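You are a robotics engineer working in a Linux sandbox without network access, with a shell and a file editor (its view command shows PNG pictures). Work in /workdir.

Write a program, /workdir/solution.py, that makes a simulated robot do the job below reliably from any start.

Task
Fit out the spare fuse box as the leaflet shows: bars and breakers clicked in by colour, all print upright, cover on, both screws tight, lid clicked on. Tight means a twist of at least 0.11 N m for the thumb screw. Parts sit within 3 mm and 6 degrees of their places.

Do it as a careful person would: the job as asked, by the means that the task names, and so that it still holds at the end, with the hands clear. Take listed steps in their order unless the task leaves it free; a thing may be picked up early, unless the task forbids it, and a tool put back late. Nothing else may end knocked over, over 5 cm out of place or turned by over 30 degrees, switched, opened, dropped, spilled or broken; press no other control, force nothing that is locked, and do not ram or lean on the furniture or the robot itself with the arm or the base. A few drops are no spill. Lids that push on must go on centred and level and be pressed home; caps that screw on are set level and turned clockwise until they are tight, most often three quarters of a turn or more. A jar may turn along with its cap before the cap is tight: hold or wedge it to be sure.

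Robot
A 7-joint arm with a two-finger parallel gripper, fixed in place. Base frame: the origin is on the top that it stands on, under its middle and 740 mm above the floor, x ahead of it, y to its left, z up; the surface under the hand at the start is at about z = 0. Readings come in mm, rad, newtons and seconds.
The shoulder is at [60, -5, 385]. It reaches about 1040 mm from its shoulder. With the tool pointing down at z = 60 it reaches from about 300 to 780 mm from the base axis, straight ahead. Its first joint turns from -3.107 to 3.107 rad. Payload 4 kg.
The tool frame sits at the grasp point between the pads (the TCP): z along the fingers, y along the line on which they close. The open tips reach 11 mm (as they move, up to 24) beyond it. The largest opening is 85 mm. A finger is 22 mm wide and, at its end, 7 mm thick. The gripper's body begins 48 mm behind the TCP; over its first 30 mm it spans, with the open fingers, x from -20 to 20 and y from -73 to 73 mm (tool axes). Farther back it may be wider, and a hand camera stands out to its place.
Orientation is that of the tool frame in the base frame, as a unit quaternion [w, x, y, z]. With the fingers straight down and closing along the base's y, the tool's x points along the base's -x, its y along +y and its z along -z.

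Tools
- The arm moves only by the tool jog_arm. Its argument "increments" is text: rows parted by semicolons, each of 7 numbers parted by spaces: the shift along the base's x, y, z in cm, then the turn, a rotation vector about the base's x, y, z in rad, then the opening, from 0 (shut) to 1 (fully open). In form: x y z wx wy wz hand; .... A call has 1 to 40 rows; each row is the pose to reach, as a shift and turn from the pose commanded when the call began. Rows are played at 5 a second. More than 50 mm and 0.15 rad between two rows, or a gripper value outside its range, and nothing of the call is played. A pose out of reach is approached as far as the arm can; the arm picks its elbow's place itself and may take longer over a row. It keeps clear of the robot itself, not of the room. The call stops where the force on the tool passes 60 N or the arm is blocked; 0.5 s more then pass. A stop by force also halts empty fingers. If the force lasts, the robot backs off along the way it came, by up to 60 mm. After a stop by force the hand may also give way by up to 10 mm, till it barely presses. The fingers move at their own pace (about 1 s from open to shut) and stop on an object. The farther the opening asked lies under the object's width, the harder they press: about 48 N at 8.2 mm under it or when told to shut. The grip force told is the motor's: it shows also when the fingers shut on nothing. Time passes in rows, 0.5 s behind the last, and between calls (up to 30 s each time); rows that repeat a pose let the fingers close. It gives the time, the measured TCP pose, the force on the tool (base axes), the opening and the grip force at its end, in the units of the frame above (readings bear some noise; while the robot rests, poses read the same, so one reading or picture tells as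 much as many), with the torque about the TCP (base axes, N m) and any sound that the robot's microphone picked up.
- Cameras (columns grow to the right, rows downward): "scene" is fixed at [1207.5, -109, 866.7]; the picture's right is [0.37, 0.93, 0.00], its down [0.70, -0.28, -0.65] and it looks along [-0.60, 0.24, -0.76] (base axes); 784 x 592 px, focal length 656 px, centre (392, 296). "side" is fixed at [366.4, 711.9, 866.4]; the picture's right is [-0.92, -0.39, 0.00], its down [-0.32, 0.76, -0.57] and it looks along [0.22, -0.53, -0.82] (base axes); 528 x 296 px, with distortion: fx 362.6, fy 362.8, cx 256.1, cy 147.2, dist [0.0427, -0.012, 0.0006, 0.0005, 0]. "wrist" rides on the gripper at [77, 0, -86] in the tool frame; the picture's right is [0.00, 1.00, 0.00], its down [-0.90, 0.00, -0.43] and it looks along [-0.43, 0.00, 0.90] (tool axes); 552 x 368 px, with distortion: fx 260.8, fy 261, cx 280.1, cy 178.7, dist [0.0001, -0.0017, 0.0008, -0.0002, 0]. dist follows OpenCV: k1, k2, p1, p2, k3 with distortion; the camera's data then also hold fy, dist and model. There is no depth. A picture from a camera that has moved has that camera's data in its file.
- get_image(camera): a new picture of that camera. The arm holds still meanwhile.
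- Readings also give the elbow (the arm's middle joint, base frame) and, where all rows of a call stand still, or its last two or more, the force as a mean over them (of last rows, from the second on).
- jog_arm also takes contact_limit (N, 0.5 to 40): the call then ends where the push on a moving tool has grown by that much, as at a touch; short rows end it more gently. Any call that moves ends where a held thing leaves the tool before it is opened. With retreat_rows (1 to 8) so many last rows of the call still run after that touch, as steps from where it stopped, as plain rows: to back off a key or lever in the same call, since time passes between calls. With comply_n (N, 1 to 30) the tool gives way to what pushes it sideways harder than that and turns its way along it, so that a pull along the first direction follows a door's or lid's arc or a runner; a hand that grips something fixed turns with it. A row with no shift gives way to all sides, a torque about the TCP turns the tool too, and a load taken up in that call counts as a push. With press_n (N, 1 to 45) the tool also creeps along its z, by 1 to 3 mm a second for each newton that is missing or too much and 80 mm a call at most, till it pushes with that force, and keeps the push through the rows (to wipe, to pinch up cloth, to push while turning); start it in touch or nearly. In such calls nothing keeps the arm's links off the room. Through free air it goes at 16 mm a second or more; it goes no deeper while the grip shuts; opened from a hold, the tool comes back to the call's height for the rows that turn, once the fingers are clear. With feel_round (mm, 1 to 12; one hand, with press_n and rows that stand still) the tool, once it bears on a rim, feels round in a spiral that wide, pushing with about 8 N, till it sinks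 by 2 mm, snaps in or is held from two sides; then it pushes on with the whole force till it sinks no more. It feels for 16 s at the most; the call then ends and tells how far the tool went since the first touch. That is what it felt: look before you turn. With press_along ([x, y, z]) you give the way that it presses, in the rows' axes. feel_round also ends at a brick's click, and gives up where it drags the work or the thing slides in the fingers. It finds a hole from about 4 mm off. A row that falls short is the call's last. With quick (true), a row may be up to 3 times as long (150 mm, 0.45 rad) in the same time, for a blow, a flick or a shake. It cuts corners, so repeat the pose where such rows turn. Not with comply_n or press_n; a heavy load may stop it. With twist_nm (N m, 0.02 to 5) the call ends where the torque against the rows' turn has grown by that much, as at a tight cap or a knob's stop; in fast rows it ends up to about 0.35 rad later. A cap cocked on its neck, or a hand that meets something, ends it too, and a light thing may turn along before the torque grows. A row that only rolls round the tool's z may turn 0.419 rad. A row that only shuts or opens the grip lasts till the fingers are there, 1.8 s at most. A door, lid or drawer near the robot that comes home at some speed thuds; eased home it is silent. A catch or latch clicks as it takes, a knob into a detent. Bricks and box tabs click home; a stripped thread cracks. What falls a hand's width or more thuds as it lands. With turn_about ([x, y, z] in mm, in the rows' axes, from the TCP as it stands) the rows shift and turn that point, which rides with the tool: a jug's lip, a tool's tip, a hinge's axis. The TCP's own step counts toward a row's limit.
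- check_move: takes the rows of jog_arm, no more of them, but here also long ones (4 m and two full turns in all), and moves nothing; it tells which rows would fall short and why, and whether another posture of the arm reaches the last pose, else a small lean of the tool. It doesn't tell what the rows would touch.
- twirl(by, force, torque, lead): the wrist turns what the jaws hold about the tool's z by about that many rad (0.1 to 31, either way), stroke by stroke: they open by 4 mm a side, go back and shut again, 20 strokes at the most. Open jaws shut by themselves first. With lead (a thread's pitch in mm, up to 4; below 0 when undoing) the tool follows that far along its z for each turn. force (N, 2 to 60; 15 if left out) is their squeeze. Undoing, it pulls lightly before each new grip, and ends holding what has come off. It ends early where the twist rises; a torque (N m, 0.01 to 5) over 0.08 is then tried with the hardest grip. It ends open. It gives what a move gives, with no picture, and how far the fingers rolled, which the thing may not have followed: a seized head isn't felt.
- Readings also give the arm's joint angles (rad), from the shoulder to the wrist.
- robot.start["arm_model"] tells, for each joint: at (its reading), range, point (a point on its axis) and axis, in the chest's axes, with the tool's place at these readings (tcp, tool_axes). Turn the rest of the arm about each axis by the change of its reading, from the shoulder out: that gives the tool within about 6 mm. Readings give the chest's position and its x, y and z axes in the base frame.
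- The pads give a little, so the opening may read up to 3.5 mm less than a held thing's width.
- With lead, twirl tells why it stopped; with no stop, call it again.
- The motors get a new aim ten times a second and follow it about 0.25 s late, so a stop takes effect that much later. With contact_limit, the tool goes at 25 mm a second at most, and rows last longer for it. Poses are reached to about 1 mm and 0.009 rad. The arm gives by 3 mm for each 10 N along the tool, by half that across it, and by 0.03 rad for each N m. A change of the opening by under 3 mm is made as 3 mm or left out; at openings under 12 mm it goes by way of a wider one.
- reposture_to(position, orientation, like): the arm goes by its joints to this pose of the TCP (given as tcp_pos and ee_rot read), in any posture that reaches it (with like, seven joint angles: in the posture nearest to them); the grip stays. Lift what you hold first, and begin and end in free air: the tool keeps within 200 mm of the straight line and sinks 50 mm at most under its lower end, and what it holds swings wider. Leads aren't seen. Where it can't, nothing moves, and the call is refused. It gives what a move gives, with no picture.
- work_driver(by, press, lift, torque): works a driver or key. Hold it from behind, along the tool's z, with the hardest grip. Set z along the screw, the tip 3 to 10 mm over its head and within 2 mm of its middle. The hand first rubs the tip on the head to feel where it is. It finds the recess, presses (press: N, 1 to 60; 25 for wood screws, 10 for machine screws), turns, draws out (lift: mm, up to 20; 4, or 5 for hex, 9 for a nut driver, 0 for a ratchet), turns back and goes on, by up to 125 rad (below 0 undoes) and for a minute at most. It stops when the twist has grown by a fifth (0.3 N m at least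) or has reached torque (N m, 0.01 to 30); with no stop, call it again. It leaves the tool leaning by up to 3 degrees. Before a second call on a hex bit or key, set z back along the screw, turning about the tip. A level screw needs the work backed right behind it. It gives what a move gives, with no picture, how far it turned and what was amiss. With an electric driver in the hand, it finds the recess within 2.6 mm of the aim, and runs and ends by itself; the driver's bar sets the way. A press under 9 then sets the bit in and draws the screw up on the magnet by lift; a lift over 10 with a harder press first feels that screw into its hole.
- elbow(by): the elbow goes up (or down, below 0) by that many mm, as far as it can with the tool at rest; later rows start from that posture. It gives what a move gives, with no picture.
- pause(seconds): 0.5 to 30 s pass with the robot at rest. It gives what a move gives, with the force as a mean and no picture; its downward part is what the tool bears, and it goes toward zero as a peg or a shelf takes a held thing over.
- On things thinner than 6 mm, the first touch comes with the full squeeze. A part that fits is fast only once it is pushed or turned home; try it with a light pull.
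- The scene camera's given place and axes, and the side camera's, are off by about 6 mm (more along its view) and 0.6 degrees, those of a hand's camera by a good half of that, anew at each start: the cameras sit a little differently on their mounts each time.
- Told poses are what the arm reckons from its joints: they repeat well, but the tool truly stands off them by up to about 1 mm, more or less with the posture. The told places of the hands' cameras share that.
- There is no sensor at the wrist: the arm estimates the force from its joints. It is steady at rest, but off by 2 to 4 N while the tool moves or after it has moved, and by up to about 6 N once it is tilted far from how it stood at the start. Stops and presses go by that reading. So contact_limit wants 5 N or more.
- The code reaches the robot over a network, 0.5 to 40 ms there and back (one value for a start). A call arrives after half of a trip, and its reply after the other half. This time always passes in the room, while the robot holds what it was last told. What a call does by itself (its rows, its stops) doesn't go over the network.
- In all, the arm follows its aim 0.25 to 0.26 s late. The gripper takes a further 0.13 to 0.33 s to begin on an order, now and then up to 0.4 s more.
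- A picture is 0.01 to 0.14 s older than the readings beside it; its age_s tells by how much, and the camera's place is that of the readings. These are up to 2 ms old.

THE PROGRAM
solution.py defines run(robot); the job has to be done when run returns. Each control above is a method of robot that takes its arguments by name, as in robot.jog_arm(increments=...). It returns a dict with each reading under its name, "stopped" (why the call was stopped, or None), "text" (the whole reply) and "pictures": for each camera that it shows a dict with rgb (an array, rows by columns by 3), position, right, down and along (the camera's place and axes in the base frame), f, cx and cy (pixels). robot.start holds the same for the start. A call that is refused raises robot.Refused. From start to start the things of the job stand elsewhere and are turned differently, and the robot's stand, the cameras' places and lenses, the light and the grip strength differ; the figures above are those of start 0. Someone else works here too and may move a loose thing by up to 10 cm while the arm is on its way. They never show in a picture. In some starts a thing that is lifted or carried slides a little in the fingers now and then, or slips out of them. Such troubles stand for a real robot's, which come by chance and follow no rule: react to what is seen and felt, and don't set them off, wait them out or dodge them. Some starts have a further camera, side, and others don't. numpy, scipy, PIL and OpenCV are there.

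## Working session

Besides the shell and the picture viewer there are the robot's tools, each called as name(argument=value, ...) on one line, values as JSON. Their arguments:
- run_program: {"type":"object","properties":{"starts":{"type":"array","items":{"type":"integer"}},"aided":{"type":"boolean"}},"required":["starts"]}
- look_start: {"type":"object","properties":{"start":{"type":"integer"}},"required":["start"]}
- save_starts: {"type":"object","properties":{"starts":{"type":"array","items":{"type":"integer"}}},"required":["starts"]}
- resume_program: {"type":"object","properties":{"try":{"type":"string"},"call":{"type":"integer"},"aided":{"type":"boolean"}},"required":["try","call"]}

Start 0 reads:
clock: 0.0
tcp_pos: [508.0, -192.9, 329.3]
ee_rot: [0.0, 0.0, 1.0, 0.0]
force: [0.0, 0.0, 0.0]
torque: [0.0, 0.0, 0.0]
gripper_width: 85.1
grasp_force: 0.0
joint angles: [-0.003, 0.534, 0.651, 1.487, -0.333, 1.232, -2.442]
elbow: [277.0, -6.8, 745.2]
chest position: [0.1, 0.1, 384.7]
chest axes: [[1.0, 0.0002, 0.0], [-0.0002, 1.0, 0.0], [0.0, 0.0, 1.0]]
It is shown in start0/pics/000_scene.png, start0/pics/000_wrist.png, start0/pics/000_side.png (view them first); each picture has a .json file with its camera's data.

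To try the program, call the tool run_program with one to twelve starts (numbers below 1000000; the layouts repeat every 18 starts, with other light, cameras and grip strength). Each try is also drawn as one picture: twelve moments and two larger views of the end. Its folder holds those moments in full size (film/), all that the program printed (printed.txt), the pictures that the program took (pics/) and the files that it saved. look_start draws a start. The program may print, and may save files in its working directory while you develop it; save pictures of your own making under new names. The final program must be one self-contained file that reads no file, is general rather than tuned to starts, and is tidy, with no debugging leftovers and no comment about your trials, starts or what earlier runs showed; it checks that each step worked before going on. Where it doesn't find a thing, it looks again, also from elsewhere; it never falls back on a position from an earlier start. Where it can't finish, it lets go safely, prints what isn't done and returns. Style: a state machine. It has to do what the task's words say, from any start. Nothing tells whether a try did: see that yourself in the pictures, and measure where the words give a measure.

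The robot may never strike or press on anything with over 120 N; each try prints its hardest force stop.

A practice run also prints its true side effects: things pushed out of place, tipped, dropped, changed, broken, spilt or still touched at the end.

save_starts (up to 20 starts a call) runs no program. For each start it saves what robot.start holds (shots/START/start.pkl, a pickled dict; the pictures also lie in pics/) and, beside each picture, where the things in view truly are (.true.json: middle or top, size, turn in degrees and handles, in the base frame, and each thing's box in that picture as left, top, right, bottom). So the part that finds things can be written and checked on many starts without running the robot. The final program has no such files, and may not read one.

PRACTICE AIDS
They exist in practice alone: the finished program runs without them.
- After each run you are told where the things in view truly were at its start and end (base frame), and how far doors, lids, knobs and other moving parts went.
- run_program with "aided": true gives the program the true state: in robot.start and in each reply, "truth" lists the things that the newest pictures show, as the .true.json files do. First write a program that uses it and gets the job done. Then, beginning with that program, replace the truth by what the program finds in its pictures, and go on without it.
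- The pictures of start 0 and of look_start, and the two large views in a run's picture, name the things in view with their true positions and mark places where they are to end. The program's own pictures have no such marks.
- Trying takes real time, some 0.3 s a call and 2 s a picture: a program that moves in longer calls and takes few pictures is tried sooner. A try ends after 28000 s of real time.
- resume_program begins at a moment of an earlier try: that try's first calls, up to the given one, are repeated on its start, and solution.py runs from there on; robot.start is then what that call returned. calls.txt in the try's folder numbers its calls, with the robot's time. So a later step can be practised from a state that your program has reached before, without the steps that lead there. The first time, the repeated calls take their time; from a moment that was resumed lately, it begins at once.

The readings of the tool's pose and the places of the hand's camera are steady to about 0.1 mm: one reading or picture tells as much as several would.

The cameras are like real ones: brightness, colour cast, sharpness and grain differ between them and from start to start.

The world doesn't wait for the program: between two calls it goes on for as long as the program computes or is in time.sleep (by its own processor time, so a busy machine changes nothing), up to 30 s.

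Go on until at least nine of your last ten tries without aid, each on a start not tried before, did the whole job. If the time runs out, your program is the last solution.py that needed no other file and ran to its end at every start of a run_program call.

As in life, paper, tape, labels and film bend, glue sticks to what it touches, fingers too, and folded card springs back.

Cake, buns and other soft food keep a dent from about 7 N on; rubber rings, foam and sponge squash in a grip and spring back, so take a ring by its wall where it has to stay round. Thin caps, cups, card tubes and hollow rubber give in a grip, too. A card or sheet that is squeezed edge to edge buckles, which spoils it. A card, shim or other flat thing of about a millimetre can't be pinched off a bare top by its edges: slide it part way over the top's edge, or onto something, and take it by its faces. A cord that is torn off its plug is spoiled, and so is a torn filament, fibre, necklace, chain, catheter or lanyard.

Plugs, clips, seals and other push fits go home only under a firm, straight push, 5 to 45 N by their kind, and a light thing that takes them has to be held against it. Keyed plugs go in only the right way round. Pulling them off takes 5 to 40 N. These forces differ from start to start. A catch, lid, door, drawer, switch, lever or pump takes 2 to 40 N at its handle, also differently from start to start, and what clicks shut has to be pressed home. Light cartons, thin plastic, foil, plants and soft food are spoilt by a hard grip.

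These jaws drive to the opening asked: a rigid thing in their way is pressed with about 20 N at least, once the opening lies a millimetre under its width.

```bash
cd /workdir; ls -laR . | head -50; cat start0/pics/*.json; nproc; free -g; python3 -c "import cv2, scipy, numpy; print(cv2.__version__, scipy.__version__, numpy.__version__)"
```

```text
.:
total 16
drwxr-xr-x  4 agent agent 4096 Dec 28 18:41 .
drwxr-xr-x 22 root  root  4096 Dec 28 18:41 ..
drwxr-xr-x  2 agent agent 4096 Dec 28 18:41 pics
drwxr-xr-x  3 agent agent 4096 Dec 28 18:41 start0

./pics:
total 8
drwxr-xr-x 2 agent agent 4096 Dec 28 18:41 .
drwxr-xr-x 4 agent agent 4096 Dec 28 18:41 ..

./start0:
total 12
drwxr-xr-x 3 agent agent 4096 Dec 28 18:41 .
drwxr-xr-x 4 agent agent 4096 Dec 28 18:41 ..
drwxr-xr-x 2 agent agent 4096 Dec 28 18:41 pics

./start0/pics:
total 1376
drwxr-xr-x 2 agent agent   4096 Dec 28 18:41 .
drwxr-xr-x 3 agent agent   4096 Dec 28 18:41 ..
-rw-r--r-- 1 agent agent    196 Jan  1  1970 000_scene.json
-rw-r--r-- 1 agent agent 803271 Jan  1  1970 000_scene.png
-rw-r--r-- 1 agent agent    273 Jan  1  1970 000_side.json
-rw-r--r-- 1 agent agent 235348 Jan  1  1970 000_side.png
-rw-r--r-- 1 agent agent    273 Jan  1  1970 000_wrist.json
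-rw-r--r-- 1 agent agent 342781 Jan  1  1970 000_wrist.png
{"position": [1207.5, -109.0, 866.7], "right": [0.3733, 0.9277, 0.0], "down": [0.7045, -0.2835, -0.6507], "along": [-0.6036, 0.2429, -0.7594], "f": 656.3, "cx": 392.0, "cy": 296.0, "age_s": 0.081}{"position": [366.4, 711.9, 866.4], "right": [-0.9222, -0.3868, 0.0], "down": [-0.3178, 0.7577, -0.5701], "along": [0.2205, -0.5257, -0.8216], "f": 362.6, "cx": 256.1, "cy": 147.2, "fy": 362.8, "dist": [0.0427, -0.012, 0.0006, 0.0005, 0], "model": "radial", "age_s": 0.111}{"position": [432.2, -193.7, 416.7], "right": [-0.0001, 1.0, 0.0016], "down": [0.9028, -0.0006, 0.4301], "along": [0.4301, 0.0015, -0.9028], "f": 260.8, "cx": 280.1, "cy": 178.7, "fy": 261.0, "dist": [0.0001, -0.0017, 0.0008, -0.0002, 0], "model": "radial", "age_s": 0.048}2
               total        used        free      shared  buff/cache   available
Mem:               3           0           3           0           0           3
Swap:              0           0           0
4.12.0 1.16.1 2.3.5
```

View /workdir/start0/pics/000_scene.png

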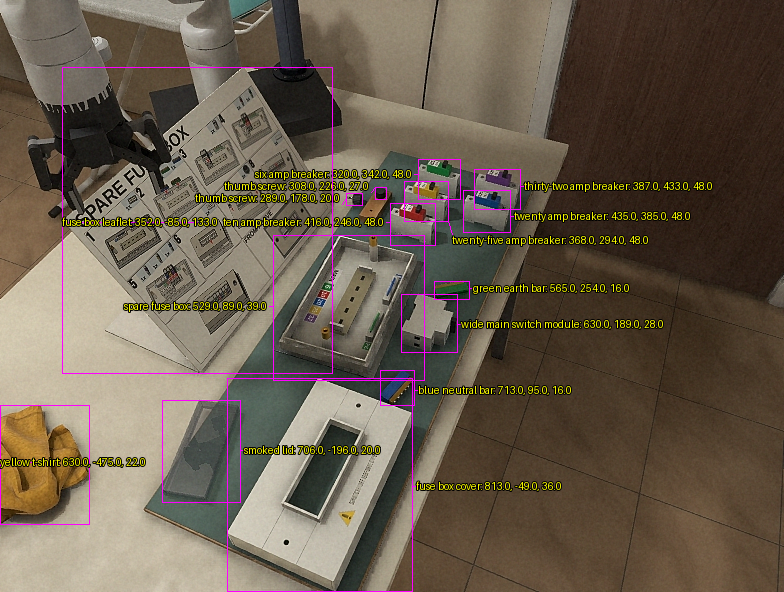

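View /workdir/start0/pics/000_wrist.png

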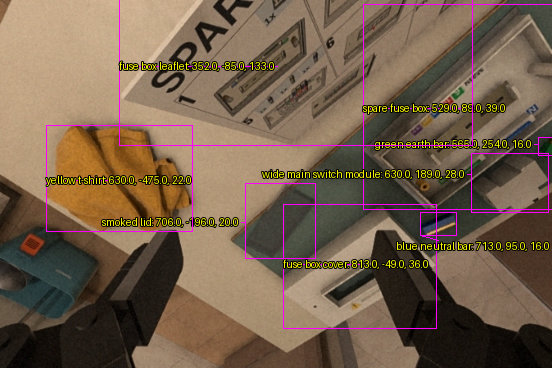

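View /workdir/start0/pics/000_side.png

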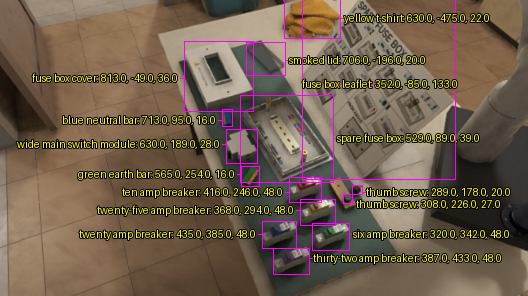

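save_starts(starts=[0,1,2,3,4,5,6,7,8,9,10,11,12,13,14,15,16,17])

```text
shots/0: start.pkl, pics/000_scene.true.json, pics/000_wrist.true.json, pics/000_side.true.json
shots/1: start.pkl, pics/000_scene.true.json, pics/000_wrist.true.json, pics/000_side.true.json
start 2: the simulator could not run this start; take another
shots/3: start.pkl, pics/000_scene.true.json, pics/000_wrist.true.json, pics/000_side.true.json
shots/4: start.pkl, pics/000_scene.true.json, pics/000_wrist.true.json, pics/000_side.true.json
shots/5: start.pkl, pics/000_scene.true.json, pics/000_wrist.true.json, pics/000_side.true.json
shots/6: start.pkl, pics/000_scene.true.json, pics/000_wrist.true.json, pics/000_side.true.json
shots/7: start.pkl, pics/000_scene.true.json, pics/000_wrist.true.json, pics/000_side.true.json
shots/8: start.pkl, pics/000_scene.true.json, pics/000_wrist.true.json, pics/000_side.true.json
shots/9: start.pkl, pics/000_scene.true.json, pics/000_wrist.true.json, pics/000_side.true.json
shots/10: start.pkl, pics/000_scene.true.json, pics/000_wrist.true.json, pics/000_side.true.json
shots/11: start.pkl, pics/000_scene.true.json, pics/000_wrist.true.json, pics/000_side.true.json
shots/12: start.pkl, pics/000_scene.true.json, pics/000_wrist.true.json, pics/000_side.true.json
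shots/13: start.pkl, pics/000_scene.true.json, pics/000_wrist.true.json, pics/000_side.true.json
shots/14: start.pkl, pics/000_scene.true.json, pics/000_wrist.true.json, pics/000_side.true.json
shots/15: start.pkl, pics/000_scene.true.json, pics/000_wrist.true.json, pics/000_side.true.json
shots/16: start.pkl, pics/000_scene.true.json, pics/000_wrist.true.json, pics/000_side.true.json
shots/17: start.pkl, pics/000_scene.true.json, pics/000_wrist.true.json, pics/000_side.true.json
```

```bash
cd /workdir; ls -R shots/0; cat shots/0/pics/000_scene.true.json; python3 -c "
import pickle
d=pickle.load(open('shots/0/start.pkl','rb'))
for k,v in d.items():
    if k=='pictures':
        for c,p in v.items():
            print(c,{a:(b if a!='rgb' else b.shape) for a,b in p.items()})
    else: print(k,repr(v))
"
```

```text
shots/0:
pics
start.pkl

shots/0/pics:
000_scene.json
000_scene.png
000_scene.true.json
000_side.json
000_side.png
000_side.true.json
000_wrist.json
000_wrist.png
000_wrist.true.json
{"time_s": 0.0, "things": [{"name": "spare fuse box", "centre": [529.0, 89.0, 39.0], "size": [260.0, 170.0, 59.0], "yaw": -41.0, "tilt": 0, "foot_top_z": [10.0, 69.0], "box": [273, 235, 424, 380]}, {"name": "fuse box cover", "centre": [813.0, -49.0, 36.0], "size": [248.0, 148.0, 52.0], "yaw": 135.0, "tilt": 0, "foot_top_z": [10.0, 62.0], "box": [227, 378, 412, 591]}, {"name": "blue neutral bar", "centre": [713.0, 95.0, 16.0], "size": [56.0, 12.0, 23.0], "yaw": 120.0, "tilt": 90, "foot_top_z": [10.0, 22.0], "box": [380, 370, 414, 405]}, {"name": "green earth bar", "centre": [565.0, 254.0, 16.0], "size": [56.0, 12.0, 23.0], "yaw": -98.0, "tilt": 90, "foot_top_z": [10.0, 22.0], "box": [434, 281, 469, 299]}, {"name": "wide main switch module", "centre": [630.0, 189.0, 28.0], "size":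 [36.0, 80.0, 75.0], "yaw": 50.0, "tilt": 90, "foot_top_z": [10.0, 46.0], "box": [401, 294, 457, 352]}, {"name": "six amp breaker", "centre": [320.0, 342.0, 48.0], "size": [18.0, 80.0, 75.0], "yaw": 135.0, "tilt": 0, "foot_top_z": [10.0, 85.0], "box": [418, 159, 460, 199]}, {"name": "ten amp breaker", "centre": [416.0, 246.0, 48.0], "size": [18.0, 80.0, 75.0], "yaw": 135.0, "tilt": 0, "foot_top_z": [10.0, 85.0], "box": [390, 203, 435, 245]}, {"name": "twenty amp breaker", "centre": [435.0, 385.0, 48.0], "size": [18.0, 80.0, 75.0], "yaw": 135.0, "tilt": 0, "foot_top_z": [10.0, 85.0], "box": [463, 190, 510, 232]}, {"name": "twenty-five amp breaker", "centre": [368.0, 294.0, 48.0], "size": [18.0, 80.0, 75.0], "yaw": 135.0, "tilt": 0, "foot_top_z": [10.0, 85.0], "box": [404, 181, 448, 221]}, {"name": "thirty-two amp breaker", "centre": [387.0, 433.0, 48.0], "size": [18.0, 80.0, 75.0], "yaw": 135.0, "tilt": 0, "foot_top_z": [10.0, 85.0], "box": [474, 169, 520, 209]}, {"name": "thumb screw", "centre": [289.0, 178.0, 20.0], "size": [20.0, 20.0, 29.0], "yaw": 143.0, "tilt": 90, "foot_top_z": [10.0, 30.0], "box": [346, 193, 362, 205]}, {"name": "thumb screw", "centre": [308.0, 226.0, 27.0], "size": [20.0, 20.0, 29.0], "yaw": 135.0, "tilt": 0, "foot_top_z": [12.0, 41.0], "box": [375, 187, 386, 199]}, {"name": "smoked lid", "centre": [706.0, -196.0, 20.0], "size": [141.0, 60.0, 20.0], "yaw": -32.0, "tilt": 0, "foot_top_z": [10.0, 30.0], "box": [162, 400, 240, 502]}, {"name": "fuse box leaflet", "centre": [352.0, -85.0, 133.0], "size": [420.0, 193.0, 265.0], "yaw": 132.0, "tilt": 0, "foot_top_z": [0.0, 265.0], "box": [62, 67, 332, 373]}, {"name": "yellow t-shirt", "centre": [630.0, -475.0, 22.0], "corners": [[728.0, -528.0, 10.0], [674.0, -353.0, 5.0], [540.0, -409.0, 15.0], [566.0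, -545.0, 17.0]], "top_z": 65.0, "own_corners": [[578.0, -456.0, 3.0], [638.0, -474.0, 2.0], [610.0, -542.0, 1.0], [681.0, -363.0, 2.0]], "lies_open": 0.22, "neck": [688.0, -482.0, 2.0], "box": [0, 405, 89, 524]}]}stopped None
text 'clock: 0.0\ntcp_pos: [508.0, -192.9, 329.3]\nee_rot: [0.0, 0.0, 1.0, 0.0]\nforce: [0.0, 0.0, 0.0]\ntorque: [0.0, 0.0, 0.0]\ngripper_width: 85.1\ngrasp_force: 0.0\njoint angles: [-0.003, 0.534, 0.651, 1.487, -0.333, 1.232, -2.442]\nelbow: [277.0, -6.8, 745.2]\nchest position: [0.1, 0.1, 384.7]\nchest axes: [[1.0, 0.0002, 0.0], [-0.0002, 1.0, 0.0], [0.0, 0.0, 1.0]]'
clock 0.0
tcp_pos [508.0, -192.9, 329.3]
ee_rot [0.0, 0.0, 1.0, 0.0]
force [0.0, 0.0, 0.0]
torque [0.0, 0.0, 0.0]
gripper_width 85.1
grasp_force 0.0
joint angles [-0.003, 0.534, 0.651, 1.487, -0.333, 1.232, -2.442]
elbow [277.0, -6.8, 745.2]
chest position [0.1, 0.1, 384.7]
chest axes [[1.0, 0.0002, 0.0], [-0.0002, 1.0, 0.0], [0.0, 0.0, 1.0]]
scene {'position': array([1207.5, -109. ,  866.7]), 'right': array([0.3733, 0.9277, 0.    ]), 'down': array([ 0.7045, -0.2835, -0.6507]), 'along': array([-0.6036,  0.2429, -0.7594]), 'f': 656.3, 'cx': 392.0, 'cy': 296.0, 'age_s': 0.081, 'rgb': (592, 784, 3)}
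wrist {'position': array([ 432.2, -193.7,  416.7]), 'right': array([-1.0e-04,  1.0e+00,  1.6e-03]), 'down': array([ 9.028e-01, -6.000e-04,  4.301e-01]), 'along': array([ 0.4301,  0.0015, -0.9028]), 'f': 260.8, 'cx': 280.1, 'cy': 178.7, 'fy': 261.0, 'dist': array([ 0.0001, -0.0017,  0.0008, -0.0002,  0.    ]), 'model': 'radial', 'age_s': 0.048, 'rgb': (368, 552, 3)}
side {'position': array([366.4, 711.9, 866.4]), 'right': array([-0.9222, -0.3868,  0.    ]), 'down': array([-0.3178,  0.7577, -0.5701]), 'along': array([ 0.2205, -0.5257, -0.8216]), 'f': 362.6, 'cx': 256.1, 'cy': 147.2, 'fy': 362.8, 'dist': array([ 0.0427, -0.012 ,  0.0006,  0.0005,  0.    ]), 'model': 'radial', 'age_s': 0.111, 'rgb': (296, 528, 3)}
arm_model {'at': [-0.00401, 0.5339, 0.65153, 1.48754, -0.33301, 1.23308, -2.44206], 'range': [[-3.05433, 3.05433], [-2.19911, 2.19911], [-3.05433, 3.05433], [0.03491, 2.53073], [-3.05433, 3.05433], [-2.04204, 2.04204], [-3.05433, 3.05433]], 'point': [[60.0, 0.0, -128.3], [60.0, -5.4, 0.0], [167.0, -12.2, 181.1], [277.4, -7.6, 360.3], [431.3, -129.1, 289.2], [507.9, -193.3, 254.0], [507.9, -193.1, 86.6]], 'axis': [[0.0, 0.0, 1.0], [0.004, 1.0, 0.0], [-0.5089, 0.002, -0.8608], [0.5252, 0.793, -0.3086], [-0.722, 0.6072, 0.3317], [0.6436, 0.7654, -0.0003], [0.0005, 0.0001, 1.0]], 'slides': [False, False, False, False, False, False, False], 'tcp': [507.8, -193.1, -55.5], 'tool_axes': [[-1.0, -0.0003, 0.0005], [-0.0003, 1.0, -0.0001], [-0.0005, -0.0001, -1.0]]}
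```

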